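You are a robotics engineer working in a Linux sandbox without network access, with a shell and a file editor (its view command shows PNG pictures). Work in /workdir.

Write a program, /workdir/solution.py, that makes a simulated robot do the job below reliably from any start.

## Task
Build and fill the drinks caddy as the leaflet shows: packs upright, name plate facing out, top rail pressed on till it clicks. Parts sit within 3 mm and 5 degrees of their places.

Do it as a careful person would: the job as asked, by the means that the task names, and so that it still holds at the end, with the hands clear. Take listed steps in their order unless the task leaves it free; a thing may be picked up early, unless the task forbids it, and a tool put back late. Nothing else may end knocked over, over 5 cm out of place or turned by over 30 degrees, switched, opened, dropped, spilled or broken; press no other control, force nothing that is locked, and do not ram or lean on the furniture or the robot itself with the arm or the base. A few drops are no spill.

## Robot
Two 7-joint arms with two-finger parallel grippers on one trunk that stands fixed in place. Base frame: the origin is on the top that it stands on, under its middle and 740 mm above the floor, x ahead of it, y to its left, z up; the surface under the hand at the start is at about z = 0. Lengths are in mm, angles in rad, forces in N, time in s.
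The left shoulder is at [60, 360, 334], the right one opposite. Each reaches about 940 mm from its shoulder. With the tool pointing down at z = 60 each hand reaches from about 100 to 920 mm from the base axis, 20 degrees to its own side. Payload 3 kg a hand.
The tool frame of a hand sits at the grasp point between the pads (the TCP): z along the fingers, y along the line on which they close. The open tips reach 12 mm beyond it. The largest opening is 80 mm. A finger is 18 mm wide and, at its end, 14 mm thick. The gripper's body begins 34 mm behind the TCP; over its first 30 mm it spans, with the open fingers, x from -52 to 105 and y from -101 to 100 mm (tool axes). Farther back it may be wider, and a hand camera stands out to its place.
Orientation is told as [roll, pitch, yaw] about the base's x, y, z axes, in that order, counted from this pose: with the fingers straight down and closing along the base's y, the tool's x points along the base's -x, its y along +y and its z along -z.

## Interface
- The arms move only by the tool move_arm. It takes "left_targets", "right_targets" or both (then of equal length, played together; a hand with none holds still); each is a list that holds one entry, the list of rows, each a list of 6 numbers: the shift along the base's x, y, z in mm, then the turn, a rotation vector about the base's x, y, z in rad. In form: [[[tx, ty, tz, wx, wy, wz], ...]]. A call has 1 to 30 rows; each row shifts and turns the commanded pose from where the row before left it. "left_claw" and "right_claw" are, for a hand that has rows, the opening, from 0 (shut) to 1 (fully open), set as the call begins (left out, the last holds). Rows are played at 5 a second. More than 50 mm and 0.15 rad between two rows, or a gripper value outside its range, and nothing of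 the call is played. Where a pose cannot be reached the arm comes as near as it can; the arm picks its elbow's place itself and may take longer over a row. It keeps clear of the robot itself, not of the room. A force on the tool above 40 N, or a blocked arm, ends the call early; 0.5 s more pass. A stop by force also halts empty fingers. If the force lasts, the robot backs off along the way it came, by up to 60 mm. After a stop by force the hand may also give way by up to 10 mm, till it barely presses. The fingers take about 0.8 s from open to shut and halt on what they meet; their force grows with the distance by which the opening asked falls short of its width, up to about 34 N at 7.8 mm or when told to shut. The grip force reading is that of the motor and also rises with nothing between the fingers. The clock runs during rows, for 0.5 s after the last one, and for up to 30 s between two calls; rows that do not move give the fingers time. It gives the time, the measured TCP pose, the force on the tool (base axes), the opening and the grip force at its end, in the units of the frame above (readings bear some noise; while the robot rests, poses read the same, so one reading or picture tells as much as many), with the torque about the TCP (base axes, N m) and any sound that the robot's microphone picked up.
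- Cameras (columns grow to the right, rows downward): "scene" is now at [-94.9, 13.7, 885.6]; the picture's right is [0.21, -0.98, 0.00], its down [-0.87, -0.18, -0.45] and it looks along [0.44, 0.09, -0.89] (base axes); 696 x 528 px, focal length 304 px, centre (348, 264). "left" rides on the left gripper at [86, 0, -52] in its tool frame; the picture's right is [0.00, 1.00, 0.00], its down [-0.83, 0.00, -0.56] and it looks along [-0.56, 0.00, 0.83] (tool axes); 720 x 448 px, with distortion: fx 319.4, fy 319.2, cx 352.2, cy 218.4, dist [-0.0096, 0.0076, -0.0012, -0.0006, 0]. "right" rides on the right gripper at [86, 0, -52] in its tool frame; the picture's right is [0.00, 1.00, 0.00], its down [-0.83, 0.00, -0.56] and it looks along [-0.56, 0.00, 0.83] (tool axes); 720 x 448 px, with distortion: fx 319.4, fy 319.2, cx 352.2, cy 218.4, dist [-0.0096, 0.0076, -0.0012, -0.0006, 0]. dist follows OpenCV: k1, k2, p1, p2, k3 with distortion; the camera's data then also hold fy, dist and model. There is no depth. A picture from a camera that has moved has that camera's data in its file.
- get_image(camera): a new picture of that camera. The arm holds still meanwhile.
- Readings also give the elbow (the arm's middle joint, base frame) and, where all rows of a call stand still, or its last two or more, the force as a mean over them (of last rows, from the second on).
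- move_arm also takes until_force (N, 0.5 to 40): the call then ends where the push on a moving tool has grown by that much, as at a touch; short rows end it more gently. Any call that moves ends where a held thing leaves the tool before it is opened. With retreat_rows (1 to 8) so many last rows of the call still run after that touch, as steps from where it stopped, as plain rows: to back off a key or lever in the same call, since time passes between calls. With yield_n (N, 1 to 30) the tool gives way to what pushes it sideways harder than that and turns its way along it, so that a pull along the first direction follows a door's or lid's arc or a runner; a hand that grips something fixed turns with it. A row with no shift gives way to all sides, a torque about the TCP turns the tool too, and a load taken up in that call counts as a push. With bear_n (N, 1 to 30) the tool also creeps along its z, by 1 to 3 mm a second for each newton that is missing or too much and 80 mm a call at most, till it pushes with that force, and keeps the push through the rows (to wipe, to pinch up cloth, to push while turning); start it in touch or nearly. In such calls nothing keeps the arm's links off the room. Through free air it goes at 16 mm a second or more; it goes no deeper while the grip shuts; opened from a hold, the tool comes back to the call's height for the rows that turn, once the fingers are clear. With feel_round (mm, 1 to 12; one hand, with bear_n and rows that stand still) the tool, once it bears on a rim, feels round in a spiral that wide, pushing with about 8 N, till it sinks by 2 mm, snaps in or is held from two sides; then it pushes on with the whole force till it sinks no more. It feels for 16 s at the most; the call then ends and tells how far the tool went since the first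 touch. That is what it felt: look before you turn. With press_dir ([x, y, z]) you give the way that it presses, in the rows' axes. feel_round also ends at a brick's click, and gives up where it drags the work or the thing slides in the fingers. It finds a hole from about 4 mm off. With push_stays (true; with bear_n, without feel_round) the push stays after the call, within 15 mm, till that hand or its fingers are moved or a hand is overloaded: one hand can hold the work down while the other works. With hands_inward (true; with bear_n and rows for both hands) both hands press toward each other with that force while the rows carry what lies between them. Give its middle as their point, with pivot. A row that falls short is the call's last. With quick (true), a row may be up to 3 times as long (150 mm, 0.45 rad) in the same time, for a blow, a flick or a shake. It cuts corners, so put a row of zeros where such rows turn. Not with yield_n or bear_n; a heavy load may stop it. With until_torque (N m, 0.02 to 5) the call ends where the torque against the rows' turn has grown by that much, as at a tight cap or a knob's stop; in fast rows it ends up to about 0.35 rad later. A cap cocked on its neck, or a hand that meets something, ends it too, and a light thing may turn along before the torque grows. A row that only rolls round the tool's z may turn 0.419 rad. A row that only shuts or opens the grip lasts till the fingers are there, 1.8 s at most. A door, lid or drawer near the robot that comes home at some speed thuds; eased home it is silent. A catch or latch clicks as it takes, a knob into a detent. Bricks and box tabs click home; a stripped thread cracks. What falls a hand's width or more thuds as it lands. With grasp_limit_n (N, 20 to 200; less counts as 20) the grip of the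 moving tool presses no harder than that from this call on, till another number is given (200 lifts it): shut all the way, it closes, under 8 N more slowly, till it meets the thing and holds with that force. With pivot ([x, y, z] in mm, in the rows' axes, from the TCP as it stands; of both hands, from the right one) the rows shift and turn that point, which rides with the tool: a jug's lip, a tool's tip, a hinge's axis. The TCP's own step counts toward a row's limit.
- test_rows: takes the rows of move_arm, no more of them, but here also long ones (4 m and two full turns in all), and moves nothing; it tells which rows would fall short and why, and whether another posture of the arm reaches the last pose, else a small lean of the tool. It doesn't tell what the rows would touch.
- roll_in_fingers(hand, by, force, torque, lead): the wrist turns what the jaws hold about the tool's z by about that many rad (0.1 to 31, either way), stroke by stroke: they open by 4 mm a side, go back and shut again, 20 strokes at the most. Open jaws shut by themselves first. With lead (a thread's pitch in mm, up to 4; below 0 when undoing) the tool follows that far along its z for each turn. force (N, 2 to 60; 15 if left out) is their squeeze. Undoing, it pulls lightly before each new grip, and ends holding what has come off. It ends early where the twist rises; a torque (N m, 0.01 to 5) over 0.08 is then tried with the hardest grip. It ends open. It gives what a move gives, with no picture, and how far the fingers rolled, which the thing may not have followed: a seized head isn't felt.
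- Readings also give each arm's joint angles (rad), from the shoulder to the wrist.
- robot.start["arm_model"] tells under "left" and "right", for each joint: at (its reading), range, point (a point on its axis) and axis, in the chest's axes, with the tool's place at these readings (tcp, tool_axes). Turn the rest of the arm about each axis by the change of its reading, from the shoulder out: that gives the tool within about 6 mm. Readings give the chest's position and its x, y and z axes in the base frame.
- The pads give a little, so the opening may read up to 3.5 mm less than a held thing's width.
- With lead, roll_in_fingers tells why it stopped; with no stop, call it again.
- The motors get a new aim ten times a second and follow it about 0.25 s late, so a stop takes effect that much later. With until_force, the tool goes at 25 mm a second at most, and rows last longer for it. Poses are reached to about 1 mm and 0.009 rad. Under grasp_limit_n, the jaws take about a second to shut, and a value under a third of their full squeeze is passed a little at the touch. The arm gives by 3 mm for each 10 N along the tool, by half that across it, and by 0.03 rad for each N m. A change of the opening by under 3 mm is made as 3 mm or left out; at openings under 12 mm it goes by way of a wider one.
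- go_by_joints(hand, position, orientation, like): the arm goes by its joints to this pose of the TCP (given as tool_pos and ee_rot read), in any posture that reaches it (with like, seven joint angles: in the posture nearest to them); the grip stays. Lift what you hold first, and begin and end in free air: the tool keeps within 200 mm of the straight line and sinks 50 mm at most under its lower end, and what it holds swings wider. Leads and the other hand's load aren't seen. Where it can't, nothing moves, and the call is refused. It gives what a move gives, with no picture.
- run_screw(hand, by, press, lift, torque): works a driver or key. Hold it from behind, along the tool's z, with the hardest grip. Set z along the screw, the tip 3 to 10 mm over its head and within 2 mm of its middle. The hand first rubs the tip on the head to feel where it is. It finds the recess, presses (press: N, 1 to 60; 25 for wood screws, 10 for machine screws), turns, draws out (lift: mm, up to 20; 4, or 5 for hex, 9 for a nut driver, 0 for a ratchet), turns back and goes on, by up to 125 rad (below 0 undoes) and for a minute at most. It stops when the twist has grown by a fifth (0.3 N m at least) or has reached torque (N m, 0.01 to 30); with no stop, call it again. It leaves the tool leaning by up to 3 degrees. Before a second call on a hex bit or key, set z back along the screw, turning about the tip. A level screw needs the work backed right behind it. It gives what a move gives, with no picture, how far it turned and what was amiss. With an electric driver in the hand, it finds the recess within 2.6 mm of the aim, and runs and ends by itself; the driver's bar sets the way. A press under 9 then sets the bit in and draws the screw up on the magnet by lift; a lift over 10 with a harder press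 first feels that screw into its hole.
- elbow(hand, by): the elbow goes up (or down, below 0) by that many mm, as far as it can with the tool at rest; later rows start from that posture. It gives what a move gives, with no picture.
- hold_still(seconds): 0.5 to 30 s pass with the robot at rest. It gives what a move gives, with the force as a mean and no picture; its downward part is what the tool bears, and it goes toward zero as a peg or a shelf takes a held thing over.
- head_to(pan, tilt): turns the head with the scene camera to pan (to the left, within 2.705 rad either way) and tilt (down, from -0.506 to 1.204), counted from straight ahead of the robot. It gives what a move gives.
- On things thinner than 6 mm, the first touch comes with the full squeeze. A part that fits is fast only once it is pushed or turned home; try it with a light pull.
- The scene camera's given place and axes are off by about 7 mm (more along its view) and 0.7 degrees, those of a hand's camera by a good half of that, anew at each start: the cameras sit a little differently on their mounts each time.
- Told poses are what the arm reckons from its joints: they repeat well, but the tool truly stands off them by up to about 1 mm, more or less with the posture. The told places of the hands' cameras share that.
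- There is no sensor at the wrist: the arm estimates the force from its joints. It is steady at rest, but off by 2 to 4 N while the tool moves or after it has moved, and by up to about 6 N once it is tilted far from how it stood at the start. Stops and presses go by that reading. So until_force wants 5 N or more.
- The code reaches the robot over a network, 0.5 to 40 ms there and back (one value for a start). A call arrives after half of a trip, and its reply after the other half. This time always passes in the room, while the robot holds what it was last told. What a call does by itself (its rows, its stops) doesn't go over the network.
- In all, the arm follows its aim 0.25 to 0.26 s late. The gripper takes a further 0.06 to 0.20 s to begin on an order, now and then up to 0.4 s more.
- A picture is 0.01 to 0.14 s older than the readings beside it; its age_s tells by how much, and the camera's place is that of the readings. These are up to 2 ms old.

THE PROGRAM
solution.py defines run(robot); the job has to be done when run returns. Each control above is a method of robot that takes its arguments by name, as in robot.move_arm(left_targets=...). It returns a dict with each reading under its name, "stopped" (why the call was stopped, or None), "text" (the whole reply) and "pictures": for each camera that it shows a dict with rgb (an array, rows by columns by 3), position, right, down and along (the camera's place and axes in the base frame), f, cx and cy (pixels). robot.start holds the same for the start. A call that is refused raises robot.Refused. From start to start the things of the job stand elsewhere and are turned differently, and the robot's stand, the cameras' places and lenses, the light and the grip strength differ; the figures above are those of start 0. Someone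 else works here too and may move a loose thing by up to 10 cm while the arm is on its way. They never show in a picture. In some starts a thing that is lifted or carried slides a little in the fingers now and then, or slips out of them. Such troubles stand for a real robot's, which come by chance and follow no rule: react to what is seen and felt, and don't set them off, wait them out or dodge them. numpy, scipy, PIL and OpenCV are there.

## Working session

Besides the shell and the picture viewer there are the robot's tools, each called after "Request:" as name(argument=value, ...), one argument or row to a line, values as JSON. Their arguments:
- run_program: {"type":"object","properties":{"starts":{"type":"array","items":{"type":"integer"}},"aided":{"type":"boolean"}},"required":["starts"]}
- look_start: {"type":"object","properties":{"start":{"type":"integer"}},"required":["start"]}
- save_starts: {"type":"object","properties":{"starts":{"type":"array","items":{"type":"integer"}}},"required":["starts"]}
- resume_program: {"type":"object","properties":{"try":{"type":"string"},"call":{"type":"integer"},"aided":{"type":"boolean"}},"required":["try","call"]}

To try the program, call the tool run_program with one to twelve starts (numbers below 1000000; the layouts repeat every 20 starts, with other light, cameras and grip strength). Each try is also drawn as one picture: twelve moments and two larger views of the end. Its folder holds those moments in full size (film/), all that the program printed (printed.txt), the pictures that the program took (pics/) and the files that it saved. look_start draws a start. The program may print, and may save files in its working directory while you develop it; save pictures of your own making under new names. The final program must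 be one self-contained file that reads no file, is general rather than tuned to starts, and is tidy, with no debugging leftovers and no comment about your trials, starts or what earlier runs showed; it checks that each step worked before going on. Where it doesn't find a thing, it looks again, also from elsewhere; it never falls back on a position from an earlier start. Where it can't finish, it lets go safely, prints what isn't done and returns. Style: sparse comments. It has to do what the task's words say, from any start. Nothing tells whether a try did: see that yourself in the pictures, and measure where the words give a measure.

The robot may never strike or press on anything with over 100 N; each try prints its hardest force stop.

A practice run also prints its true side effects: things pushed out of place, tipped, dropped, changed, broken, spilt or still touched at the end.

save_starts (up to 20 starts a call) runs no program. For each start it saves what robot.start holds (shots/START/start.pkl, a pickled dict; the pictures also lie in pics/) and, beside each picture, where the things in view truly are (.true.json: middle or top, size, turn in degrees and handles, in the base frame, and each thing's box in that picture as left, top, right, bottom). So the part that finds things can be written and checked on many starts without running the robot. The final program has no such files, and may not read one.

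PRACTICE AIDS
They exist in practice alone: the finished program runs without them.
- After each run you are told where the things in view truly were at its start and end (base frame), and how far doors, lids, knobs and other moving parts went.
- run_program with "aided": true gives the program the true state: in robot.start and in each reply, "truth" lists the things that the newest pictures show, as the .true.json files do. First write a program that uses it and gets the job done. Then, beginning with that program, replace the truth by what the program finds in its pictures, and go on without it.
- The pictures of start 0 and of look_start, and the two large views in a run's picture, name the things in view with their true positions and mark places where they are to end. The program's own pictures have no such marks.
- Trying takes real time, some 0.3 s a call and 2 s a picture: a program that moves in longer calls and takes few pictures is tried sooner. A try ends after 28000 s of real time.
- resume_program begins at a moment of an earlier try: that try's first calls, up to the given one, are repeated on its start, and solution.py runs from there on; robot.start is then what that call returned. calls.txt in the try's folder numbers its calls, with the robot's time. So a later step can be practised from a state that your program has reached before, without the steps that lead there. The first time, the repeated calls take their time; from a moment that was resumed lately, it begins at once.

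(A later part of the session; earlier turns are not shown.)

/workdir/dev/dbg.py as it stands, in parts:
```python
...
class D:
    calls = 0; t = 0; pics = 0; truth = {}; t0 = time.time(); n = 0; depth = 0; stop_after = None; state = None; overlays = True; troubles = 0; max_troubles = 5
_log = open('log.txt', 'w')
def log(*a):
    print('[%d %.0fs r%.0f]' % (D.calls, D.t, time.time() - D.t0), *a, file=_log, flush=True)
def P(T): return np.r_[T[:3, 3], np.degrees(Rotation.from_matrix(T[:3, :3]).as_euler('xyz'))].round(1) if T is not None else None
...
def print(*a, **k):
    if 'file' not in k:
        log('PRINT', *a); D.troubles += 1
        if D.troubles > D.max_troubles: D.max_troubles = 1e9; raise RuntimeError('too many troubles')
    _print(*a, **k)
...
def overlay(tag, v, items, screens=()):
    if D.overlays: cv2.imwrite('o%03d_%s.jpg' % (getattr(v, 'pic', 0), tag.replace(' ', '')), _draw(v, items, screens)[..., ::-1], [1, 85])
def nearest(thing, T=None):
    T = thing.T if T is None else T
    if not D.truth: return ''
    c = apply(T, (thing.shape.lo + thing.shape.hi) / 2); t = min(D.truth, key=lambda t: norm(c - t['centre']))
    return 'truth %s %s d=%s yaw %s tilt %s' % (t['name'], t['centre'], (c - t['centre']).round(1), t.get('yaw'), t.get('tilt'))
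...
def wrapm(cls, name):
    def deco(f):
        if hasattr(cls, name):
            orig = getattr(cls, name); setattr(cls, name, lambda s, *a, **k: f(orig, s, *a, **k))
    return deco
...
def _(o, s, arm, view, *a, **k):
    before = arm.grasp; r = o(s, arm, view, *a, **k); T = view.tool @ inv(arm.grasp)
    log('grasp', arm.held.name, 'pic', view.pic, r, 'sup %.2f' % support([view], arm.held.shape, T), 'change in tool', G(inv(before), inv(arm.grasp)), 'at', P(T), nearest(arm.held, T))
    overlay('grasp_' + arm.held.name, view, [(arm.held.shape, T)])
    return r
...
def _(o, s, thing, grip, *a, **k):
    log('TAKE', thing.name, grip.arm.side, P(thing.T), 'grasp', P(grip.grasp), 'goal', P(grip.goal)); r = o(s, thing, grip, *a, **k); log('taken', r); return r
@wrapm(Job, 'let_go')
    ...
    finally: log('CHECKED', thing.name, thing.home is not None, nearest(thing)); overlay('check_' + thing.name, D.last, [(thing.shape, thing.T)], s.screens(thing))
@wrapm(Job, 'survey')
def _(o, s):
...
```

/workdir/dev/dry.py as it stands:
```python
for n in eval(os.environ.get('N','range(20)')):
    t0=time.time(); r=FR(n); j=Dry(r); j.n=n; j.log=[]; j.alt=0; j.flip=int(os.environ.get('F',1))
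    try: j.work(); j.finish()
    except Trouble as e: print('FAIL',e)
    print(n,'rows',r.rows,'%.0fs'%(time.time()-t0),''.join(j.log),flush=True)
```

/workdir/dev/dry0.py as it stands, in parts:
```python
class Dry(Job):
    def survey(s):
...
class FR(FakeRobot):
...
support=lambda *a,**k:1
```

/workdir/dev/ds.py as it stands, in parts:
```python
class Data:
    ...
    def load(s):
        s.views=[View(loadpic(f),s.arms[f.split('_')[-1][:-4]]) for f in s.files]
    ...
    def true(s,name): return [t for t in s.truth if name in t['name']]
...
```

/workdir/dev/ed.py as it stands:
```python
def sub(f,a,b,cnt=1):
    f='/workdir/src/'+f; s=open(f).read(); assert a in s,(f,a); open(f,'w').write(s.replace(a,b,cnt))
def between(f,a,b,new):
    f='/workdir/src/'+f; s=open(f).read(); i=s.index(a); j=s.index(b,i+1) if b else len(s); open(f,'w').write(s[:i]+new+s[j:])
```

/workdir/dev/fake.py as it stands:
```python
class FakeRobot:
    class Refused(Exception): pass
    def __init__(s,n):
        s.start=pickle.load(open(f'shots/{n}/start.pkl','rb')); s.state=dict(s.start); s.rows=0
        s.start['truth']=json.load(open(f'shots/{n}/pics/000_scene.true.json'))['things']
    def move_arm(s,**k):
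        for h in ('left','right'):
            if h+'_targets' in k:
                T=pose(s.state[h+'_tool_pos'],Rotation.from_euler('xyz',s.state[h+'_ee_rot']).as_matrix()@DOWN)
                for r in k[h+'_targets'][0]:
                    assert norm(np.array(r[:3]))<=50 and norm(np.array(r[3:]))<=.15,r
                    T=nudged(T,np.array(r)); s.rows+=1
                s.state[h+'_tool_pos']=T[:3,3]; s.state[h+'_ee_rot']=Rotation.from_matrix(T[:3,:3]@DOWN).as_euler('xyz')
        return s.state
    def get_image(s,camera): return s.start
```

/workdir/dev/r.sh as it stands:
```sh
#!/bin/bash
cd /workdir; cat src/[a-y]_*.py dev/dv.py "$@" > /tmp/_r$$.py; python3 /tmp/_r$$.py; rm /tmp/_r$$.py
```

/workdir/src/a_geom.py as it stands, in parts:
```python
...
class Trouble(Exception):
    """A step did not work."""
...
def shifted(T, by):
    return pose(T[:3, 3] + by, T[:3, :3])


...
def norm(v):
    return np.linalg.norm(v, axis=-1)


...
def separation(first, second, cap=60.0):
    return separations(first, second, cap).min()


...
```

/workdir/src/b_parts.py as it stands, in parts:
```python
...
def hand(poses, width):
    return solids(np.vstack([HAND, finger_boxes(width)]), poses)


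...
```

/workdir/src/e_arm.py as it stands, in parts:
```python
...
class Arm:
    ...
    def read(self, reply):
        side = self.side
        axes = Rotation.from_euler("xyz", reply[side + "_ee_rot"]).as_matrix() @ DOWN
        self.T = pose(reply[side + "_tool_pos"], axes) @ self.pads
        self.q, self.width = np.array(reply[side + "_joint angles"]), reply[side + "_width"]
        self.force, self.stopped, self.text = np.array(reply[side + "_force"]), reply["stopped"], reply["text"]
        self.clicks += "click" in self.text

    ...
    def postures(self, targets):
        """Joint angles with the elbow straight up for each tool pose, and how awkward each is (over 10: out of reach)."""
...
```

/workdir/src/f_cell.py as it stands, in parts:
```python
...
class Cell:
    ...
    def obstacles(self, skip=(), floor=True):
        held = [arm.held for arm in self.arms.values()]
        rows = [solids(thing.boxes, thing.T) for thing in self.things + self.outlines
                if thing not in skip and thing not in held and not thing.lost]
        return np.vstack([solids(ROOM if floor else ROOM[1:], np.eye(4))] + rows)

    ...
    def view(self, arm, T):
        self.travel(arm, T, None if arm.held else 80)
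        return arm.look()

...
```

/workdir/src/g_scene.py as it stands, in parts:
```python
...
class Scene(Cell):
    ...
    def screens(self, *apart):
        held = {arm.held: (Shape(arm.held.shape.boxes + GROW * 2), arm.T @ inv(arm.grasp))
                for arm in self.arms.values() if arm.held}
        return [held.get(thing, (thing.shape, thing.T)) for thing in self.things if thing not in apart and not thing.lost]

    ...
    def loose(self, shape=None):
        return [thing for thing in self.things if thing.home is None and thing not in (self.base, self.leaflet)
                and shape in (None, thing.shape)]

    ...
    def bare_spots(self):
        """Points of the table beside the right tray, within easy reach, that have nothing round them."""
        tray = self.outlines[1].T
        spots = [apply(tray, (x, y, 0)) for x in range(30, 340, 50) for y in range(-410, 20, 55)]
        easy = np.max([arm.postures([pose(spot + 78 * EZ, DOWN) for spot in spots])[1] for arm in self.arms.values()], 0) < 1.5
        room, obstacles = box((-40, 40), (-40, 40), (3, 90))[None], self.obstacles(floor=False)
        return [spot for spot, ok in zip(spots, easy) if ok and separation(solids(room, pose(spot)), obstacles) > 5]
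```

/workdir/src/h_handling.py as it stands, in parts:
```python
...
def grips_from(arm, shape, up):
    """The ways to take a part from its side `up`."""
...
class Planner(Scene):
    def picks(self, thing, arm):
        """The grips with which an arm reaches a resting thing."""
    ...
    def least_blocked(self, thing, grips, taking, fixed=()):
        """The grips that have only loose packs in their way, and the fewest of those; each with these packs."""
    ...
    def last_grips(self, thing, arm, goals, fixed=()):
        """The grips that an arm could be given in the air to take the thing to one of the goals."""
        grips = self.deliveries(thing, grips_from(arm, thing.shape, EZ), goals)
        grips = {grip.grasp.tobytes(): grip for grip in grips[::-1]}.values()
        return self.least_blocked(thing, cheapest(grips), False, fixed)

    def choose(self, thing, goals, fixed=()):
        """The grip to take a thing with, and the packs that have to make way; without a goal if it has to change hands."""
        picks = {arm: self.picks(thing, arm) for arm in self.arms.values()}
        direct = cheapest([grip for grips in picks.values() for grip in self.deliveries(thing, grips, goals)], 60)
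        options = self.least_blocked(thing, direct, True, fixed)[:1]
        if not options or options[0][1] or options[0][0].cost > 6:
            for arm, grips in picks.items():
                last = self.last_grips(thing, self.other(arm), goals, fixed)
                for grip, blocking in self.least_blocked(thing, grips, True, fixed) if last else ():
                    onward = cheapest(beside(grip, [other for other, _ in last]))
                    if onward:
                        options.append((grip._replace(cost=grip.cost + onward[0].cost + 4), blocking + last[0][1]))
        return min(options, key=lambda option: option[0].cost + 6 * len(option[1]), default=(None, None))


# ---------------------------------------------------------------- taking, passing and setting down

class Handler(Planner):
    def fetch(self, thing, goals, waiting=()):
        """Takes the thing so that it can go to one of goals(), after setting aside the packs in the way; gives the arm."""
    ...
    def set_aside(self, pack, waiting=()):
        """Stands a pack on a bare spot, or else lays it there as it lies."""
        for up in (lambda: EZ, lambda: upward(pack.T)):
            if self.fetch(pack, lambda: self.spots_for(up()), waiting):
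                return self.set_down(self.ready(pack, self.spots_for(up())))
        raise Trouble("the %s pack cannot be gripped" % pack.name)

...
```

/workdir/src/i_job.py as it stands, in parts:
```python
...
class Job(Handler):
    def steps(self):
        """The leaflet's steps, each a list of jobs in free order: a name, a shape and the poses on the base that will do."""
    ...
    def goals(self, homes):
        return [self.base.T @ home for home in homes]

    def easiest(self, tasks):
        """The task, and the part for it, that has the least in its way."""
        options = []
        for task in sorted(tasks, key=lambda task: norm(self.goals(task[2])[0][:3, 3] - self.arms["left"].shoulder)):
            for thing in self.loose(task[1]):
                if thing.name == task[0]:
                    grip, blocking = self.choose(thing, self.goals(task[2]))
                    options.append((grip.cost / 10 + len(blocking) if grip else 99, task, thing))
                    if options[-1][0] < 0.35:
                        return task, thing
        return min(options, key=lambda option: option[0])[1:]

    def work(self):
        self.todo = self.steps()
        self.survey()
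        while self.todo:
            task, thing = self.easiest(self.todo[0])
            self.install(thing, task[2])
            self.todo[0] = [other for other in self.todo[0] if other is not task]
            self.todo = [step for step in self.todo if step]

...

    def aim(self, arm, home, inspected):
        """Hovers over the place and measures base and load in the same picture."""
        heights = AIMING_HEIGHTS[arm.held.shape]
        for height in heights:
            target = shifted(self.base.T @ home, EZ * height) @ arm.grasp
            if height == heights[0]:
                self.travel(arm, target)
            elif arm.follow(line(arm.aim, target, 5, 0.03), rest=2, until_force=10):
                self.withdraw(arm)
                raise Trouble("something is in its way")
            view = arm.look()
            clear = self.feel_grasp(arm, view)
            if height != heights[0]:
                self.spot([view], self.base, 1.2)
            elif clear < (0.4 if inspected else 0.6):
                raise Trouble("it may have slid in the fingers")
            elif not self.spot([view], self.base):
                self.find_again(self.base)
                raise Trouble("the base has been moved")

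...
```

```bash
cd /workdir; cat dev/probe.py | head -40; cat dev/kin0.py | head -40; python3 -c "
import json
for n in range(20):
    T=json.load(open(f'shots/{n}/pics/000_scene.true.json'))['things']
    print(n,[ (t['centre'][:2],t['yaw']) for t in T if t['name'].startswith('caddy')],[ (t['centre'][:2],t['yaw']) for t in T if t['name'].startswith('name')], [(t['name'][:3],[int(c) for c in t['centre']],t['tilt']) for t in T if 'pack' in t['name'] and t['tilt']>10])
"
```

```text
import json,time,re
def run(robot):
    c=Cell(robot); out=[]; t0=time.time(); rng=np.random.default_rng(int(robot.start['left_tool_pos'][0]*10))
    L,R=c.arms['left'],c.arms['right']
    for arm,other in ((R,L),(L,R)):
        sg=np.sign(arm.shoulder[1])
        c.park(other)
        for y0,yaw0 in ((-120*sg,-0.8*sg),(-120*sg,0.8*sg),(80*sg,-0.8*sg),(80*sg,0.8*sg)):
            S=pose((430,y0,200),pointing(yaw0))
            arm.follow(line(arm.aim,shifted(pose(S[:3,3],arm.aim[:3,:3]),EZ*50))); arm.follow(line(arm.aim,S),rest=1)
            n=0
            while n<30:
                p=np.array([rng.uniform(100,260),rng.uniform(-520,520),rng.uniform(40,200)])
                T=pose(p,pointing(yaw0+rng.uniform(-1.4,1.4),rng.choice([0,0,-.3,.3,-.6,.6])))
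                tw=gap(arm.aim,T); path=[nudged(arm.aim,tw*(k+1)/30) for k in range(30)]
                q,cost=arm.postures(path)
                if (cost<10).sum()<20 or (cost[:15]>10).any(): continue
                rows=[[float(x) for x in gap(a,b)] for a,b in zip([arm.aim,*path],path)]
                try: rep=robot.test_rows(**{arm.side+'_targets':[rows]})
                except robot.Refused as e: print('refused',e); continue
                n+=1; out.append(dict(side=arm.side,S=arm.aim.tolist(),T=T.tolist(),text=rep['text'],q=arm.q.tolist(),oq=other.q.tolist()))
                if len(out)==1: print(list(rep.keys()))
    json.dump(out,open('probe.json','w')); print(time.time()-t0)
def skew(w): return np.array([[0,-w[2],w[1]],[w[2],0,-w[0]],[-w[1],w[0],0]])
class Kin:
    def __init__(s,m,chest=np.array([0,0,334.])):
        s.q0=np.array(m['at']); s.rng=np.array(m['range']); s.P=np.array(m['point'])+chest
        s.A=np.array(m['axis']); s.A/=np.linalg.norm(s.A,axis=1)[:,None]
        s.tcp=np.array(m['tcp'])+chest; s.R=np.array(m['tool_axes']).T
        s.K=np.array([skew(a) for a in s.A]); s.K2=s.K@s.K
    def fk(s,q):
        d=np.asarray(q)-s.q0
        E=np.eye(3)+np.sin(d)[:,None,None]*s.K+(1-np.cos(d))[:,None,None]*s.K2
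        R=np.eye(3); t=np.zeros(3); P=np.empty((7,3)); A=np.empty((7,3))
        for i in range(7):
            P[i]=R@s.P[i]+t; A[i]=R@s.A[i]
            R=R@E[i]; t=P[i]-R@s.P[i]
        return R@s.tcp+t,R@s.R,P,A
    def ik(s,p,R,q,pref=None,it=100):
        q=np.array(q,float)
        for k in range(it):
            pc,Rc,P,A=s.fk(q)
            e=np.r_[(p-pc)/300,Rot.from_matrix(R@Rc.T).as_rotvec()]
            J=np.vstack([np.cross(A,pc-P).T/300,A.T])
            free=np.ones(7)
            for _ in range(3):
                Jf=J*free
                Ji=Jf.T@np.linalg.inv(Jf@Jf.T+1e-4*np.eye(6))
                dq=Ji@e
                if pref is not None: dq+=0.3*free*((np.eye(7)-Ji@Jf)@(pref-q))
                dq*=min(1,0.3/np.abs(dq).max())
                bad=((q+dq<s.rng[:,0]+.03)&(dq<0)|(q+dq>s.rng[:,1]-.03)&(dq>0))
                if not bad.any(): break
                free[bad]=0
            q=np.clip(q+dq,s.rng[:,0]+.03,s.rng[:,1]-.03)
            if np.abs(dq).max()<1e-4: break
        pc,Rc,P,A=s.fk(q)
        return q,np.linalg.norm(p-pc)+300*Rot.from_matrix(R@Rc.T).magnitude()
0 [([294.0, 171.0], -90.0)] [([318.0, -195.0], -90.0)] [('lem', [529, -315, 23], 90), ('ber', [402, -327, 23], 90)]
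1 [([289.0, 185.0], -89.0)] [([318.0, -195.0], -90.0)] [('ora', [543, -135, 23], 90), ('lem', [537, -243, 23], 90)]
2 [([246.0, 75.0], -6.0)] [([317.0, -294.0], -90.0)] []
3 [([293.0, 180.0], -90.0)] [([318.0, -195.0], -90.0)] [('lem', [450, -324, 13], 90)]
4 [([329.0, 180.0], 130.0)] [([318.0, -195.0], -90.0)] []
5 [([232.0, 89.0], -157.0)] [([309.0, -303.0], -93.0)] [('ora', [529, -169, 15], 89), ('lem', [519, -387, 13], 90)]
6 [([243.0, 84.0], 155.0)] [([318.0, -295.0], -90.0)] [('lem', [524, -318, 13], 90)]
7 [([242.0, 185.0], -87.0)] [([315.0, -189.0], -88.0)] [('lem', [531, -266, 13], 90), ('ber', [410, -318, 13], 90), ('cof', [529, -122, 23], 90)]
8 [([258.0, 196.0], 178.0)] [([318.0, -195.0], -90.0)] [('cof', [544, -143, 23], 90)]
9 [([322.0, 213.0], -178.0)] [([318.0, -195.0], -90.0)] [('lem', [533, -265, 13], 90)]
10 [([300.0, 208.0], -177.0)] [([318.0, -195.0], -90.0)] []
11 [([318.0, 184.0], -96.0)] [([314.0, -197.0], -91.0)] []
12 [([236.0, 184.0], -161.0)] [([318.0, -195.0], -90.0)] [('ora', [537, -61, 15], 89), ('lem', [448, -330, 23], 90)]
13 [([293.0, 187.0], 6.0)] [([318.0, -195.0], -90.0)] [('ora', [271, 74, 22], 77)]
14 [([298.0, 180.0], -88.0)] [([318.0, -195.0], -90.0)] []
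15 [([293.0, 180.0], -90.0)] [([318.0, -195.0], -90.0)] []
16 [([274.0, 189.0], -165.0)] [([319.0, -197.0], -88.0)] [('lem', [544, -210, 23], 90)]
17 [([298.0, 159.0], 179.0)] [([318.0, -195.0], -90.0)] [('lem', [501, -329, 13], 90)]
18 [([258.0, 92.0], -31.0)] [([318.0, -295.0], -90.0)] [('lem', [444, -437, 23], 90), ('cof', [531, -295, 13], 90)]
19 [([305.0, 182.0], 83.0)] [([318.0, -195.0], -90.0)] [('lem', [433, -331, 23], 90)]
```

```bash
cd /workdir; cat > /tmp/t.py <<'E'
Arm.look=lambda s:None
def PP(T): return np.r_[T[:3,3], np.degrees(np.arccos(-T[2,2]*.999999)), T[1,1]].round(0)
for n,which,skip in ((7,'orange',()),(7,'orange',('cocoa',)),(7,'berry',('orange','cocoa'))):
    r=FR(n); j=Dry(r); j.n=n; j.log=[]; j.alt=0; j.flip=1
    j.survey()
    for step in j.steps()[:6]:
        for name,shape,homes in step:
            if name==which: hs=homes; continue
            if name in skip: continue
            t=[t for t in j.loose(shape) if t.name==name][0]; t.home=homes[0]; t.T=j.base.T@homes[0]
    p=[t for t in j.things if t.name==which][0]; goals=j.goals(hs)
    obst=j.obstacles(j.loose(PACK)); print(which,skip,goals[0][:3,3])
    for arm in j.arms.values():
        for g in grips_from(arm,PACK,EZ):
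            b=goals[0]@g.grasp
            c=[float(round(arm.postures([shifted(b,EZ*z)])[1][0],1)) for z in (0,92)]
            if max(c)<50: print(arm.side,PP(g.grasp),'free',[float(round(separation(hand(shifted(b,EZ*z),g.width+3),obst,8),1)) for z in (0,5,10,15)],'put',c,arm.postures([b])[0][0].round(2))
E
OMP_NUM_THREADS=1 dev/r.sh dev/fake.py dev/dry0.py /tmp/t.py
```

```text
orange () [214.136 267.655  18.   ]
left [ 0.  0. 72. 34.  0.] free [-9.5, -9.5, -7.0, -6.5] put [0.9, 0.7] [ 0.37 -0.15  0.    3.03  0.31  0.85 -3.  ]
left [ 0.  0. 72. 46.  0.] free [-11.0, -9.5, -8.3, -6.5] put [0.1, 0.1] [ 0.32 -0.    0.    2.9   0.31  1.03 -3.04]
left [ 0.  0. 72. 34.  0.] free [-9.5, -9.5, -7.0, -6.5] put [0.9, 0.7] [ 0.37 -0.15  0.    3.03  0.31  0.85  0.14]
left [ 0.  0. 72. 46.  0.] free [-13.0, -9.5, -8.3, -6.5] put [0.1, 0.1] [ 0.32 -0.    0.    2.9   0.31  1.03  0.1 ]
left [ 0.  0. 77. 34.  0.] free [-9.5, -7.0, -6.5, -5.6] put [1.0, 0.7] [ 0.37 -0.18  0.    3.03  0.31  0.87 -2.99]
left [ 0.  0. 77. 46.  0.] free [-9.5, -8.3, -6.5, -5.5] put [0.1, 0.1] [ 0.31 -0.02  0.    2.9   0.3   1.05 -3.04]
left [ 0.  0. 77. 34.  0.] free [-9.5, -7.0, -6.5, -5.6] put [1.0, 0.7] [ 0.37 -0.18  0.    3.03  0.31  0.87  0.15]
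left [ 0.  0. 77. 46.  0.] free [-9.5, -8.3, -6.5, -5.5] put [0.1, 0.1] [ 0.31 -0.02  0.    2.9   0.3   1.05  0.11]
left [ 0.  0. 72. 34.  1.] free [-11.9, -6.9, -1.9, 3.1] put [1.6, 1.5] [ 0.8  -0.2   0.    3.09 -0.54  0.81 -0.23]
left [ 0.  0. 72. 46.  1.] free [-24.3, -19.3, -14.3, -9.3] put [0.5, 0.5] [ 0.89 -0.05  0.    2.97 -0.53  0.98 -0.15]
left [ 0.  0. 72. 34. -1.] free [-26.8, -26.8, -26.8, -25.1] put [1.7, 3.2] [ 0.8  -0.2   0.    3.09 -0.54  0.81 -3.37]
left [ 0.  0. 72. 46. -1.] free [-26.8, -26.8, -26.8, -26.8] put [0.5, 1.2] [ 0.89 -0.05  0.    2.97 -0.53  0.98 -3.29]
left [ 0.  0. 77. 34.  1.] free [-6.9, -1.9, 3.1, 5.7] put [1.6, 1.4] [ 0.8  -0.23  0.    3.09 -0.53  0.83 -0.25]
left [ 0.  0. 77. 46.  1.] free [-19.3, -14.3, -9.3, -4.3] put [0.5, 0.5] [ 0.9  -0.07  0.    2.97 -0.52  1.   -0.16]
left [ 0.  0. 77. 34. -1.] free [-26.8, -26.8, -25.1, -20.1] put [1.8, 3.3] [ 0.8  -0.23  0.    3.09 -0.53  0.83 -3.39]
left [ 0.  0. 77. 46. -1.] free [-26.8, -26.8, -26.8, -26.8] put [0.5, 1.2] [ 0.9  -0.07  0.    2.97 -0.52  1.   -3.31]
right [ 0.  0. 72. 46.  0.] free [-11.0, -9.5, -8.3, -6.5] put [2.1, 1.7] [ 1.15  0.85  0.    1.46  0.71  1.34 -2.41]
right [ 0.  0. 72. 46.  0.] free [-13.0, -9.5, -8.3, -6.5] put [2.1, 1.7] [1.15 0.85 0.   1.46 0.71 1.34 0.74]
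right [ 0.  0. 77. 46.  0.] free [-9.5, -8.3, -6.5, -5.5] put [2.1, 1.7] [ 1.14  0.84  0.    1.47  0.71  1.34 -2.4 ]
right [ 0.  0. 77. 46.  0.] free [-9.5, -8.3, -6.5, -5.5] put [2.1, 1.7] [1.14 0.84 0.   1.47 0.71 1.34 0.74]
orange ('cocoa',) [214.136 267.655  18.   ]
left [ 0.  0. 72. 34.  0.] free [-3.8, 0.4, 4.5, 8.0] put [0.9, 0.7] [ 0.37 -0.15  0.    3.03  0.31  0.85 -3.  ]
left [ 0.  0. 72. 46.  0.] free [-11.0, -7.5, -4.0, -0.5] put [0.1, 0.1] [ 0.32 -0.    0.    2.9   0.31  1.03 -3.04]
left [ 0.  0. 72. 34.  0.] free [-5.8, -1.6, 2.5, 6.6] put [0.9, 0.7] [ 0.37 -0.15  0.    3.03  0.31  0.85  0.14]
left [ 0.  0. 72. 46.  0.] free [-13.0, -9.5, -6.0, -2.5] put [0.1, 0.1] [ 0.32 -0.    0.    2.9   0.31  1.03  0.1 ]
left [ 0.  0. 77. 34.  0.] free [0.4, 4.5, 8.0, 8.0] put [1.0, 0.7] [ 0.37 -0.18  0.    3.03  0.31  0.87 -2.99]
left [ 0.  0. 77. 46.  0.] free [-7.5, -4.0, -0.5, 2.9] put [0.1, 0.1] [ 0.31 -0.02  0.    2.9   0.3   1.05 -3.04]
left [ 0.  0. 77. 34.  0.] free [-1.6, 2.5, 6.6, 8.0] put [1.0, 0.7] [ 0.37 -0.18  0.    3.03  0.31  0.87  0.15]
left [ 0.  0. 77. 46.  0.] free [-9.5, -6.0, -2.5, 0.9] put [0.1, 0.1] [ 0.31 -0.02  0.    2.9   0.3   1.05  0.11]
left [ 0.  0. 72. 34.  1.] free [-3.6, 0.7, 0.7, 5.1] put [1.6, 1.5] [ 0.8  -0.2   0.    3.09 -0.54  0.81 -0.23]
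left [ 0.  0. 72. 46.  1.] free [-3.5, 0.7, 0.7, 2.7] put [0.5, 0.5] [ 0.89 -0.05  0.    2.97 -0.53  0.98 -0.15]
left [ 0.  0. 72. 34. -1.] free [-26.8, -26.8, -26.8, -25.1] put [1.7, 3.2] [ 0.8  -0.2   0.    3.09 -0.54  0.81 -3.37]
left [ 0.  0. 72. 46. -1.] free [-26.8, -26.8, -26.8, -26.8] put [0.5, 1.2] [ 0.89 -0.05  0.    2.97 -0.53  0.98 -3.29]
left [ 0.  0. 77. 34.  1.] free [0.7, 0.7, 5.1, 5.7] put [1.6, 1.4] [ 0.8  -0.23  0.    3.09 -0.53  0.83 -0.25]
left [ 0.  0. 77. 46.  1.] free [0.7, 0.7, 2.7, 5.7] put [0.5, 0.5] [ 0.9  -0.07  0.    2.97 -0.52  1.   -0.16]
left [ 0.  0. 77. 34. -1.] free [-26.8, -26.8, -25.1, -20.1] put [1.8, 3.3] [ 0.8  -0.23  0.    3.09 -0.53  0.83 -3.39]
left [ 0.  0. 77. 46. -1.] free [-26.8, -26.8, -26.8, -26.8] put [0.5, 1.2] [ 0.9  -0.07  0.    2.97 -0.52  1.   -3.31]
right [ 0.  0. 72. 46.  0.] free [-11.0, -7.5, -4.0, -0.5] put [2.1, 1.7] [ 1.15  0.85  0.    1.46  0.71  1.34 -2.41]
right [ 0.  0. 72. 46.  0.] free [-13.0, -9.5, -6.0, -2.5] put [2.1, 1.7] [1.15 0.85 0.   1.46 0.71 1.34 0.74]
right [ 0.  0. 77. 46.  0.] free [-7.5, -4.0, -0.5, 2.9] put [2.1, 1.7] [ 1.14  0.84  0.    1.47  0.71  1.34 -2.4 ]
right [ 0.  0. 77. 46.  0.] free [-9.5, -6.0, -2.5, 0.9] put [2.1, 1.7] [1.14 0.84 0.   1.47 0.71 1.34 0.74]
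berry ('orange', 'cocoa') [261.072 270.115  18.   ]
left [ 0.  0. 72. 22.  0.] free [-9.5, -9.5, -6.5, -6.5] put [1.0, 0.8] [ 0.36 -0.18  0.    3.04  0.25  0.65 -2.96]
left [ 0.  0. 72. 34.  0.] free [-9.5, -9.5, -7.0, -6.5] put [0.1, 0.0] [ 0.3  -0.05  0.    2.9   0.26  0.88 -3.01]
left [ 0.  0. 72. 46.  0.] free [-9.5, -9.5, -8.3, -6.5] put [0.0, 0.0] [ 0.26  0.09  0.    2.77  0.25  1.08 -3.04]
left [ 0.  0. 72. 22.  0.] free [-9.5, -9.5, -6.5, -6.5] put [1.0, 0.8] [ 0.36 -0.18  0.    3.04  0.25  0.65  0.19]
left [ 0.  0. 72. 34.  0.] free [-9.5, -9.5, -7.0, -6.5] put [0.1, 0.0] [ 0.3  -0.05  0.    2.9   0.26  0.88  0.13]
left [ 0.  0. 72. 46.  0.] free [-9.5, -9.5, -8.3, -6.5] put [0.0, 0.0] [0.26 0.09 0.   2.77 0.25 1.08 0.1 ]
left [ 0.  0. 77. 22.  0.] free [-9.5, -6.5, -6.5, -4.9] put [1.1, 0.7] [ 0.36 -0.21  0.    3.04  0.24  0.67 -2.95]
left [ 0.  0. 77. 34.  0.] free [-9.5, -7.0, -6.5, -5.6] put [0.1, 0.0] [ 0.3  -0.07  0.    2.9   0.25  0.9  -3.01]
left [ 0.  0. 77. 46.  0.] free [-9.5, -8.3, -6.5, -5.5] put [0.0, 0.0] [ 0.26  0.07  0.    2.77  0.25  1.09 -3.04]
left [ 0.  0. 77. 22.  0.] free [-9.5, -6.5, -6.5, -4.9] put [1.1, 0.7] [ 0.36 -0.21  0.    3.04  0.24  0.67  0.19]
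left [ 0.  0. 77. 34.  0.] free [-9.5, -7.0, -6.5, -5.6] put [0.1, 0.0] [ 0.3  -0.07  0.    2.9   0.25  0.9   0.14]
left [ 0.  0. 77. 46.  0.] free [-9.5, -8.3, -6.5, -5.5] put [0.0, 0.0] [0.26 0.07 0.   2.77 0.25 1.09 0.1 ]
left [ 0.  0. 72. 22.  1.] free [-2.3, 2.3, 7.1, 8.0] put [1.8, 1.7] [ 0.52 -0.23  0.    3.1  -0.62  0.57 -0.43]
left [ 0.  0. 72. 34.  1.] free [-11.9, -6.9, -1.9, 3.1] put [0.7, 0.7] [ 0.66 -0.11  0.    2.99 -0.64  0.8  -0.28]
left [ 0.  0. 72. 46.  1.] free [-24.3, -19.3, -14.3, -9.3] put [0.1, 0.2] [ 0.76  0.01  0.    2.88 -0.63  0.99 -0.2 ]
left [ 0.  0. 72. 46. -1.] free [-26.8, -26.8, -26.8, -26.8] put [0.2, 1.4] [ 0.76  0.01  0.    2.88 -0.63  0.99 -3.34]
left [ 0.  0. 77. 22.  1.] free [2.3, 7.1, 8.0, 8.0] put [1.9, 1.6] [ 0.53 -0.26  0.    3.11 -0.59  0.59 -0.45]
left [ 0.  0. 77. 34.  1.] free [-6.9, -1.9, 3.1, 8.0] put [0.7, 0.6] [ 0.66 -0.14  0.    2.99 -0.63  0.81 -0.3 ]
left [ 0.  0. 77. 46.  1.] free [-19.3, -14.3, -9.3, -4.3] put [0.1, 0.1] [ 0.76 -0.01  0.    2.89 -0.62  1.   -0.21]
left [ 0.  0. 77. 46. -1.] free [-26.8, -26.8, -26.8, -26.8] put [0.2, 1.5] [ 0.76 -0.01  0.    2.89 -0.62  1.   -3.35]
right [ 0.  0. 72. 34.  0.] free [-9.5, -9.5, -7.0, -6.5] put [1.4, 1.1] [ 1.13  0.83  0.    1.46  0.56  1.22 -2.36]
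right [ 0.  0. 72. 46.  0.] free [-9.5, -9.5, -8.3, -6.5] put [0.2, 0.2] [ 1.08  0.93  0.    1.32  0.67  1.42 -2.4 ]
right [ 0.  0. 72. 34.  0.] free [-9.5, -9.5, -7.0, -6.5] put [1.4, 1.1] [1.13 0.83 0.   1.46 0.56 1.22 0.78]
right [ 0.  0. 72. 46.  0.] free [-9.5, -9.5, -8.3, -6.5] put [0.2, 0.2] [1.08 0.93 0.   1.32 0.67 1.42 0.74]
right [ 0.  0. 77. 34.  0.] free [-9.5, -7.0, -6.5, -5.6] put [1.4, 1.1] [ 1.13  0.82  0.    1.46  0.56  1.23 -2.35]
right [ 0.  0. 77. 46.  0.] free [-9.5, -8.3, -6.5, -5.5] put [0.2, 0.2] [ 1.08  0.92  0.    1.33  0.67  1.43 -2.4 ]
right [ 0.  0. 77. 34.  0.] free [-9.5, -7.0, -6.5, -5.6] put [1.4, 1.1] [1.13 0.82 0.   1.46 0.56 1.23 0.79]
right [ 0.  0. 77. 46.  0.] free [-9.5, -8.3, -6.5, -5.5] put [0.2, 0.2] [1.08 0.92 0.   1.33 0.67 1.43 0.74]
```

```bash
cd /workdir; cat > /tmp/e.py <<'E'
from ed import *
between('i_job.py','    def easiest(self, tasks):','    def work(self):','''    def easiest(self, tasks):
        """The task, and the part for it, that has the least in its way."""
        def distance(task):
            return min(norm((self.goals(task[2])[0][:3, 3] - arm.shoulder)[:2]) for arm in self.arms.values())

        options = []
        for task in sorted(tasks, key=distance):
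            for thing in self.loose(task[1]):
                if thing.name == task[0]:
                    grip, blocking = self.choose(thing, self.goals(task[2]))
                    options.append((grip.cost / 10 + len(blocking) if grip else 99, task, thing))
                    if options[-1][0] < 0.35:
                        return task, thing
            # Close to a shoulder the hand has to lean over the next cells, so they stay empty till then.
            if task[1] is PACK and distance(task) < 250:
                break
        return min(options, key=lambda option: option[0])[1:]

''')
between('i_job.py','        for _ in range(3):\n            if self.fetch','    def aim(self','''        if thing.shape is PACK and self.choose(thing, self.goals(homes))[0] is None:
            self.set_aside(thing)
        if not self.fetch(thing, lambda: self.goals(homes)):
            raise Trouble("no grip suits it")

''')
sub('h_handling.py','''                        options.append((grip._replace(cost=grip.cost + onward[0].cost + 4), blocking + last[0][1]))
''','''                        options.append((grip._replace(cost=grip.cost + onward[0].cost + 4), blocking + last[0][1]))
        if not options and thing.shape is not PACK:
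            options = [option for arm, grips in picks.items() if self.last_grips(thing, arm, goals, fixed)
                       for option in self.least_blocked(thing, grips, True, fixed)]
''')
E
PYTHONPATH=dev python3 /tmp/e.py
python3 - <<'E'
s=open('/workdir/dev/dbg.py').read()
s=s.replace("""'grasp', P(grip.grasp), 'goal', P(grip.goal)); r""","""'grasp', P(grip.grasp), 'w', grip.width, 'cost %.1f' % grip.cost, 'goal', P(grip.goal)); r""")
s=s.replace("""log('grasp', arm.held.name, 'pic', view.pic, r, 'sup %.2f' % support([view], arm.held.shape, T),""","""log('grasp', arm.held.name, 'pic', view.pic, 'sup %.2f' % r,""")
s=s.replace("""@wrapm(Job, 'survey')""","""@wrapm(Job, 'hand_over')
def _(o, s, giver, *a, **k):
    log('HANDOVER from', giver.side, giver.held.name, P(giver.grasp)); return o(s, giver, *a, **k)
@wrapm(Job, 'close_on')
def _(o, s, thing, grip, away):
    log('close on', thing.name, grip.arm.side, P(thing.T), 'grasp', P(grip.grasp), nearest(thing))
    if away is not EZ: overlay('pass_' + thing.name, D.last, [(thing.shape, thing.T)])
    r = o(s, thing, grip, away); log('closed', r, P(grip.arm.grasp)); return r
@wrapm(Job, 'inspect')
def _(o, s, arm):
    log('INSPECT', arm.held.name, P(arm.grasp)); r = o(s, arm); log('inspected', P(arm.grasp)); return r
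@wrapm(Job, 'feel_in')
def _(o, s, arm, *a):
    r = o(s, arm, *a); log('felt to', P(inv(s.base.T) @ arm.T @ inv(arm.grasp))); return r
@wrapm(Job, 'set_down')
def _(o, s, grip):
    log('SET DOWN', grip.arm.held.name, P(grip.goal)); return o(s, grip)
@wrapm(Job, 'find_again')
def _(o, s, thing):
    log('FIND AGAIN', thing.name, P(thing.T)); o(s, thing); log('found again', P(thing.T), nearest(thing)); overlay('again_' + thing.name, D.last, [(thing.shape, thing.T)], s.screens(thing))
@wrapm(Job, 'go')
def _(o, s, arm, target, *a, **k):
    try: return o(s, arm, target, *a, **k)
    except Trouble: log('go failed', arm.side, P(target), 'at', P(arm.T), 'q', arm.q, 'planned', arm.postures([target])[0][0]); raise
@wrapm(Job, 'survey')""")
open('/workdir/dev/dbg.py','w').write(s)
E
sed -i 's/overlays = True; troubles = 0; max_troubles = 5/overlays = True; troubles = 0; max_troubles = 6/' dev/dbg.py
(OMP_NUM_THREADS=1 N="(2,3,5,6,8,9,10,11,12)" dev/r.sh dev/fake.py dev/dry0.py dev/dry.py > /tmp/d1.txt 2>&1 &) ; OMP_NUM_THREADS=1 N="(7,13,14,15,16,17,18,19)" dev/r.sh dev/fake.py dev/dry0.py dev/dry.py; sleep 45; cat /tmp/d1.txt
```

```text
7 rows 2255 38s nam(0.8,x32;c7)>0.8;2 lon/L(0.6;c3)>0.6;0 lon/L(0.2,x-28;c3)>0.2;1 mid/L(0.2;c3)>0.2;1 div/L(0.2;c1)<H0,0><H0,0>>0.4;1 div(0.4;c3)>0.4;0 div(0.2;c3)>0.2;0 min(0.0;c0)>asidediv(0.4;c2)>0.4;0 div/L(0.4;c5)>0.4;0 ber/L(0.6;c6)>1.0;0 cha/L(0.2;c1)>0.2;0 mal/L(0.2;c1)>0.2;0 cof(0.2;c7)<H0,0>>0.4;0 ora/L(0.6;c4)>0.6;1 coc/L(0.4;c2)>0.4;1 min/L(0.2;c1)>0.2;0 lem(0.4;c5)>asidelem/L(0.4;c3)>0.4;0 top/L(0.4;c1)>0.4;0 
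13 rows 2083 46s ber/L(0.0;c0)>asidenam(0.4;c3)>0.4;0 lon/L(0.6;c3)>0.6;0 lon/L(0.2;c2)>0.2;0 mid/L(0.2;c2)>0.2;0 div/L(0.2;c2)>0.2;0 div(0.4;c3)>0.4;0 div(0.4;c2)>0.4;0 cof(0.0;c0)>asidediv/L(0.4;c3)>0.4;0 coc/L(0.2;c0)>asidediv/L(0.2;c5)>0.2;1 ber/L(0.6;c3)>0.6;0 cof/L(0.4;c1)>0.4;0 cha/L(0.2;c0)>0.2;0 min/L(0.0;c1)>asidemal/L(0.2;c1)>0.2;0 ora/L(0.6;c3)>0.8;0 coc/L(0.2;c1)>0.2;0 lem/L(0.2;c0)>0.2;0 min/L(0.2;c1)>0.2;0 top/L(0.2;c1)>0.2;0 
14 rows 2030 45s ora/L(0.0;c0)>asidelem/L(0.2;c0)>asideber/L(0.2;c0)>asidenam(0.8,x32;c7)>0.8;1 lon/L(0.2;c3)>0.2;0 lon/L(0.6;c2)>0.6;0 mid/L(0.2;c2)>0.2;0 div(0.4;c3)>0.4;0 div(0.4;c3)>0.4;1 div(0.4;c2)>0.4;0 min(0.2;c1)>asidediv(0.2;c1)>0.2;0 div(0.2;c1)>0.2;0 ber(0.4;c2)>0.4;0 cof/L(0.2;c1)>0.2;0 cha/L(0.2;c0)>0.2;0 mal/L(0.2;c1)>0.2;0 ora/L(0.6;c2)>0.6;0 coc/L(0.4;c1)>0.4;0 lem/L(0.2;c0)>0.2;0 min/L(0.4;c3)>0.4;0 top/L(0.2;c1)>0.2;0 
15 rows 2122 45s ber/L(0.0;c0)>asidenam(0.8,x32;c8)>0.8;1 lon/L(0.2;c3)>0.2;1 lon/L(0.6;c2)>0.6;0 mid/L(0.2;c2)>0.2;0 div(0.4;c3)>0.4;0 div(0.4;c3)>0.4;1 div(0.4;c3)>0.4;0 min(0.0;c0)>asidediv(0.2;c1)>0.2;0 div(0.2;c1)>0.2;0 ber/L(0.4;c3)>0.4;0 cof/L(0.2;c1)>0.2;0 mal/L(0.2;c1)>0.2;0 ora/L(0.0;c0)>asidecha/L(0.2;c1)>asidecha/L(0.2;c1)>0.2;0 ora/L(0.4;c2)>0.4;0 coc/L(0.4;c1)>0.4;0 lem/L(0.2;c0)>0.2;0 min/L(0.2;c1)>0.2;0 top/L(0.2;c1)>0.2;0 
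divider: the mint pack cannot be gripped
divider: the mint pack cannot be gripped
divider: the mint pack cannot be gripped
divider: the mint pack cannot be gripped
divider: the mint pack cannot be gripped
divider: the mint pack cannot be gripped
divider: the mint pack cannot be gripped
divider: the mint pack cannot be gripped
FAIL the divider would not go in
2 rows 950 28s ber(0.2;c1)>asidenam(0.4;c2)>0.4;0 lon/L(0.6;c4)>0.6;0 lon/L(0.6,x-84;c6)>0.6;0 mid/L(0.2;c2)>0.2;0 div(0.2;c3)>0.2;0 div(0.8;c3)<H0,0><H1,0>>0.0;0 div(0.8;c4)>0.8;1 
cocoa: the left hand has no clear way
3 rows 2035 46s ber/L(0.0;c0)>asidenam(0.8,x32;c8)>0.8;1 lon/L(0.6;c3)>0.6;0 lon/L(0.2;c3)>0.2;1 mid/L(0.2;c2)>0.2;0 div(0.4;c3)>0.4;0 div(0.4;c3)>0.4;1 div(0.2;c3)>0.2;0 min(0.0;c1)>asidediv(0.2;c1)>0.2;0 div(0.2;c1)>0.2;0 ber/L(0.4;c3)>0.4;0 cha/L(0.2;c0)>0.2;0 mal/L(0.2;c1)>0.2;0 coc/L(0.0;c1)>asidecof/L(0.2;c1)>0.2;0 ora/L(0.4;c2)>0.4;0 coc/L(0.2;c5)>0.2;1 min/L(0.2;c1)>0.2;0 lem(0.4;c8)<H0,0>>0.2;0 top/L(0.2;c1)>0.2;0 
name plate: the cocoa pack cannot be gripped
name plate: the cocoa pack cannot be gripped
name plate: the cocoa pack cannot be gripped
name plate: the cocoa pack cannot be gripped
name plate: the cocoa pack cannot be gripped
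name plate: the cocoa pack cannot be gripped
name plate: the cocoa pack cannot be gripped
name plate: the cocoa pack cannot be gripped
FAIL the name plate would not go in
5 rows 0 13s 
name plate: the cocoa pack cannot be gripped
name plate: the cocoa pack cannot be gripped
name plate: the cocoa pack cannot be gripped
name plate: the cocoa pack cannot be gripped
name plate: the cocoa pack cannot be gripped
name plate: the cocoa pack cannot be gripped
name plate: the cocoa pack cannot be gripped
name plate: the cocoa pack cannot be gripped
FAIL the name plate would not go in
6 rows 0 10s 
divider: no grip suits it
divider: no grip suits it
divider: no grip suits it
divider: no grip suits it
divider: no grip suits it
divider: no grip suits it
divider: no grip suits it
divider: no grip suits it
FAIL the divider would not go in
8 rows 1190 23s coc/L(0.0;c0)>asidenam/L(0.4;c5)>0.4;0 lon/L(0.2,x-28;c3)>0.2;0 lon/L(0.6;c2)>0.6;0 mid/L(0.2;c3)>0.2;1 div/L(0.2;c1)<H0,0><H0,0>>0.4;0 div(0.6;c3)<H0,0><H1,0>>0.2;2 div/L(0.2;c3)>0.2;0 div(0.2;c3)>0.2;0 
9 rows 2028 41s coc/L(0.0;c0)>asidenam(0.4;c3)>0.4;0 lon/L(0.2;c3)>0.2;0 lon/L(0.6;c3)>0.6;0 mid/L(0.2;c2)>0.2;0 div/L(0.2;c1)<H0,0><H0,0>>0.4;0 div(0.2;c3)>0.2;0 div(0.4;c2)>0.4;0 cha(0.2;c0)>asidediv/L(0.2;c2)>0.2;0 div/L(0.2;c3)>0.2;0 mal/L(0.4;c2)>0.4;0 cha/L(0.2;c1)>0.2;0 cof/L(0.2;c0)>0.2;0 ber/L(0.2;c1)>0.2;0 min/L(0.6;c2)>0.6;0 coc/L(0.2;c0)>0.2;0 ora/L(0.2;c1)>0.2;0 lem/L(0.4;c7)<H0,0>>0.4;0 top/L(0.2;c1)>0.2;0 
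10 rows 1939 40s coc/L(0.0;c0)>asidenam(0.4;c3)>0.4;1 lon/L(0.2;c3)>0.2;0 lon/L(0.6;c2)>0.6;0 mid/L(0.2;c2)>0.2;0 div/L(0.2;c1)<H0,0><H0,0>>0.4;0 div(0.4;c3)>0.4;0 div(0.2;c3)>0.2;1 cha(0.2;c0)>asidediv/L(0.2;c2)>0.2;0 div/L(0.2;c3)>0.2;1 mal/L(0.4;c2)>0.4;0 cha/L(0.2;c1)>0.2;0 cof/L(0.2;c0)>0.2;0 ber/L(0.2;c1)>0.2;0 min/L(0.6;c3)>0.6;0 lem/L(0.4;c1)>0.4;0 coc/L(0.2;c0)>0.2;0 ora/L(0.2;c1)>0.2;0 top/L(0.2;c1)>0.2;0 Traceback (most recent call last):
  File "/tmp/_r5554.py", line 1901, in <module>
    try: j.work(); j.finish()
         ~~~~~~^^
  File "/tmp/_r5554.py", line 1624, in work
    task, thing = self.easiest(self.todo[0])
                  ~~~~~~~~~~~~^^^^^^^^^^^^^^
  File "/tmp/_r5554.py", line 1618, in easiest
    return min(options, key=lambda option: option[0])[1:]
           ~~~^^^^^^^^^^^^^^^^^^^^^^^^^^^^^^^^^^^^^^^
ValueError: min() iterable argument is empty
```

```bash
cd /workdir; cat > /tmp/t.py <<'E'
Arm.look=lambda s:None
def PP(T): return np.r_[T[:3,3], np.degrees(np.arctan2(T[0,2],-T[2,2])), np.sign(T[1,1])].round(0)
for n in (2,5,6,18,0):
    r=FR(n); j=Dry(r); j.n=n; j.log=[]; j.alt=0; j.flip=1
    j.survey(); print(n,[tuple(int(x) for x in s[:2]) for s in j.bare_spots()])
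n=8
r=FR(n); j=Dry(r); j.n=n; j.log=[]; j.alt=0; j.flip=1
j.survey()
for step in j.steps()[:3]:
    for name,shape,homes in step:
        t=[t for t in j.loose(shape) if t.name==name][0]; t.home=homes[0]; t.T=j.base.T@homes[0]
for name,shape,homes in j.steps()[3]:
    goals=j.goals(homes); print(goals[0][:3,3])
    for t in j.loose(DIVIDER):
        g,b=j.choose(t,goals); print('  ',t.T[:2,3], g and (g.arm.side,PP(g.grasp),round(g.cost,1),g.goal is not None,[x.name for x in b]))
    for arm in j.arms.values(): print('  last',arm.side,[(PP(g.grasp)[[0,3,4]].tolist(),float(round(g.cost,1))) for g,b in j.last_grips(t,arm,goals)][:8])
E
OMP_NUM_THREADS=1 dev/r.sh dev/fake.py dev/dry0.py /tmp/t.py; grep -n "def bare_spots" -A8 /tmp/src_012/g_scene.py
```

```text
2 [(560, -249)]
5 []
6 []
18 []
0 [(562, -205), (562, -150), (612, -205), (612, -150), (662, -150)]
[369.932 192.091  18.   ]
   [226. -55.] ('right', array([-23.,   0.,  42., -11.,   1.]), np.float64(1.2), True, [])
   [ 226. -195.] ('right', array([ 23.,   0.,  42., -22.,   1.]), np.float64(3.0), True, [])
   [272. -55.] ('left', array([23.,  0., 42., 11., -1.]), np.float64(1.3), True, [])
   [ 272. -195.] ('right', array([ 23.,   0.,  42., -11.,   1.]), np.float64(2.2), True, ['cocoa'])
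   [318. -55.] ('left', array([-23.,   0.,  42.,  11.,  -1.]), np.float64(1.2), True, ['chai'])
  last left [([23.0, -11.0, 1.0], 1.1), ([-23.0, 11.0, -1.0], 1.1), ([-23.0, -11.0, 1.0], 1.2), ([23.0, 11.0, -1.0], 1.2), ([23.0, -22.0, 1.0], 1.3), ([-23.0, 22.0, -1.0], 1.3), ([23.0, 22.0, -1.0], 1.3), ([-23.0, -22.0, 1.0], 1.3)]
  last right [([23.0, 0.0, -1.0], 0.9), ([-23.0, 0.0, 1.0], 0.9), ([23.0, 0.0, 1.0], 1.0), ([-23.0, 0.0, -1.0], 1.0), ([-23.0, -11.0, -1.0], 1.0), ([23.0, 11.0, 1.0], 1.0), ([23.0, 11.0, -1.0], 1.1), ([-23.0, -11.0, 1.0], 1.1)]
[313.966 194.046  18.   ]
   [226. -55.] ('left', array([23.,  0., 42., 11., -1.]), np.float64(2.0), True, [])
   [ 226. -195.] ('right', array([23.,  0., 42., 22.,  1.]), np.float64(8.4), True, [])
   [272. -55.] ('left', array([23.,  0., 42., 11., -1.]), np.float64(1.7), True, [])
   [ 272. -195.] ('left', array([ 23.,   0.,  42., -11.,  -1.]), np.float64(5.0), True, ['cocoa'])
   [318. -55.] ('left', array([-23.,   0.,  42.,  11.,  -1.]), np.float64(1.3), True, ['chai'])
  last left [([23.0, -11.0, 1.0], 1.2), ([-23.0, 11.0, -1.0], 1.2), ([23.0, -22.0, 1.0], 1.3), ([-23.0, 22.0, -1.0], 1.3), ([23.0, 22.0, -1.0], 1.4), ([-23.0, -22.0, 1.0], 1.4), ([-23.0, -11.0, 1.0], 1.6), ([23.0, 11.0, -1.0], 1.6)]
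  last right [([-23.0, 11.0, 1.0], 1.7), ([23.0, -11.0, -1.0], 1.7), ([23.0, 0.0, -1.0], 1.9), ([-23.0, 0.0, 1.0], 1.9), ([23.0, 11.0, 1.0], 2.2), ([-23.0, -11.0, -1.0], 2.2), ([-23.0, 0.0, -1.0], 3.4), ([23.0, 0.0, 1.0], 3.4)]
[258. 196.  18.]
   [226. -55.] ('left', array([23.,  0., 42., 11., -1.]), np.float64(3.5), True, [])
   [ 226. -195.] ('right', array([ 23.,   0.,  42., -22.,   1.]), np.float64(1.7), False, [])
   [272. -55.] ('left', array([23.,  0., 42., 11., -1.]), np.float64(3.1), True, [])
   [ 272. -195.] ('left', array([ 23.,   0.,  42., -22.,   1.]), np.float64(5.9), True, ['cocoa'])
   [318. -55.] ('left', array([-23.,   0.,  42.,  11.,  -1.]), np.float64(2.0), True, ['chai'])
  last left [([-23.0, 22.0, -1.0], 1.4), ([23.0, -22.0, 1.0], 1.4), ([-23.0, 11.0, -1.0], 1.9), ([23.0, -11.0, 1.0], 1.9), ([-23.0, -22.0, 1.0], 2.2), ([23.0, 22.0, -1.0], 2.2), ([23.0, 11.0, -1.0], 3.1), ([-23.0, -11.0, 1.0], 3.1)]
  last right [([-23.0, 11.0, 1.0], 3.8), ([23.0, -11.0, -1.0], 3.8)]
[202.034 197.954  18.   ]
   [226. -55.] ('left', array([23.,  0., 42., 11., -1.]), np.float64(1.4), False, [])
   [ 226. -195.] None
   [272. -55.] ('left', array([ 23.,   0.,  42., -22.,   1.]), np.float64(4.7), True, [])
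   [ 272. -195.] ('left', array([ 23.,   0.,  42., -22.,   1.]), np.float64(6.6), True, ['cocoa'])
   [318. -55.] ('left', array([-23.,   0.,  42.,  22.,  -1.]), np.float64(2.8), True, ['chai'])
  last left [([-23.0, 22.0, -1.0], 2.1), ([23.0, -22.0, 1.0], 2.1), ([23.0, -22.0, -1.0], 3.0), ([-23.0, 22.0, 1.0], 3.0), ([23.0, -11.0, 1.0], 3.2), ([-23.0, 11.0, -1.0], 3.2)]
  last right []
[146.068 199.909  18.   ]
   [226. -55.] None
   [ 226. -195.] None
   [272. -55.] None
   [ 272. -195.] None
   [318. -55.] None
  last left []
  last right []
218:    def bare_spots(self):
219-        """Points of the table beside the right tray, within easy reach, that have nothing round them."""
220-        tray = self.outlines[1].T
221-        spots = [apply(tray, (x, y, 0)) for x in range(30, 340, 50) for y in range(-410, 20, 55)]
222-        easy = np.max([arm.postures([pose(spot + 78 * EZ, DOWN) for spot in spots])[1] for arm in self.arms.values()], 0) < 1.5
223-        room, obstacles = box((-40, 40), (-40, 40), (3, 90))[None], self.obstacles(floor=False)
224-        return [spot for spot, ok in zip(spots, easy) if ok and separation(solids(room, pose(spot)), obstacles) > 5]
```

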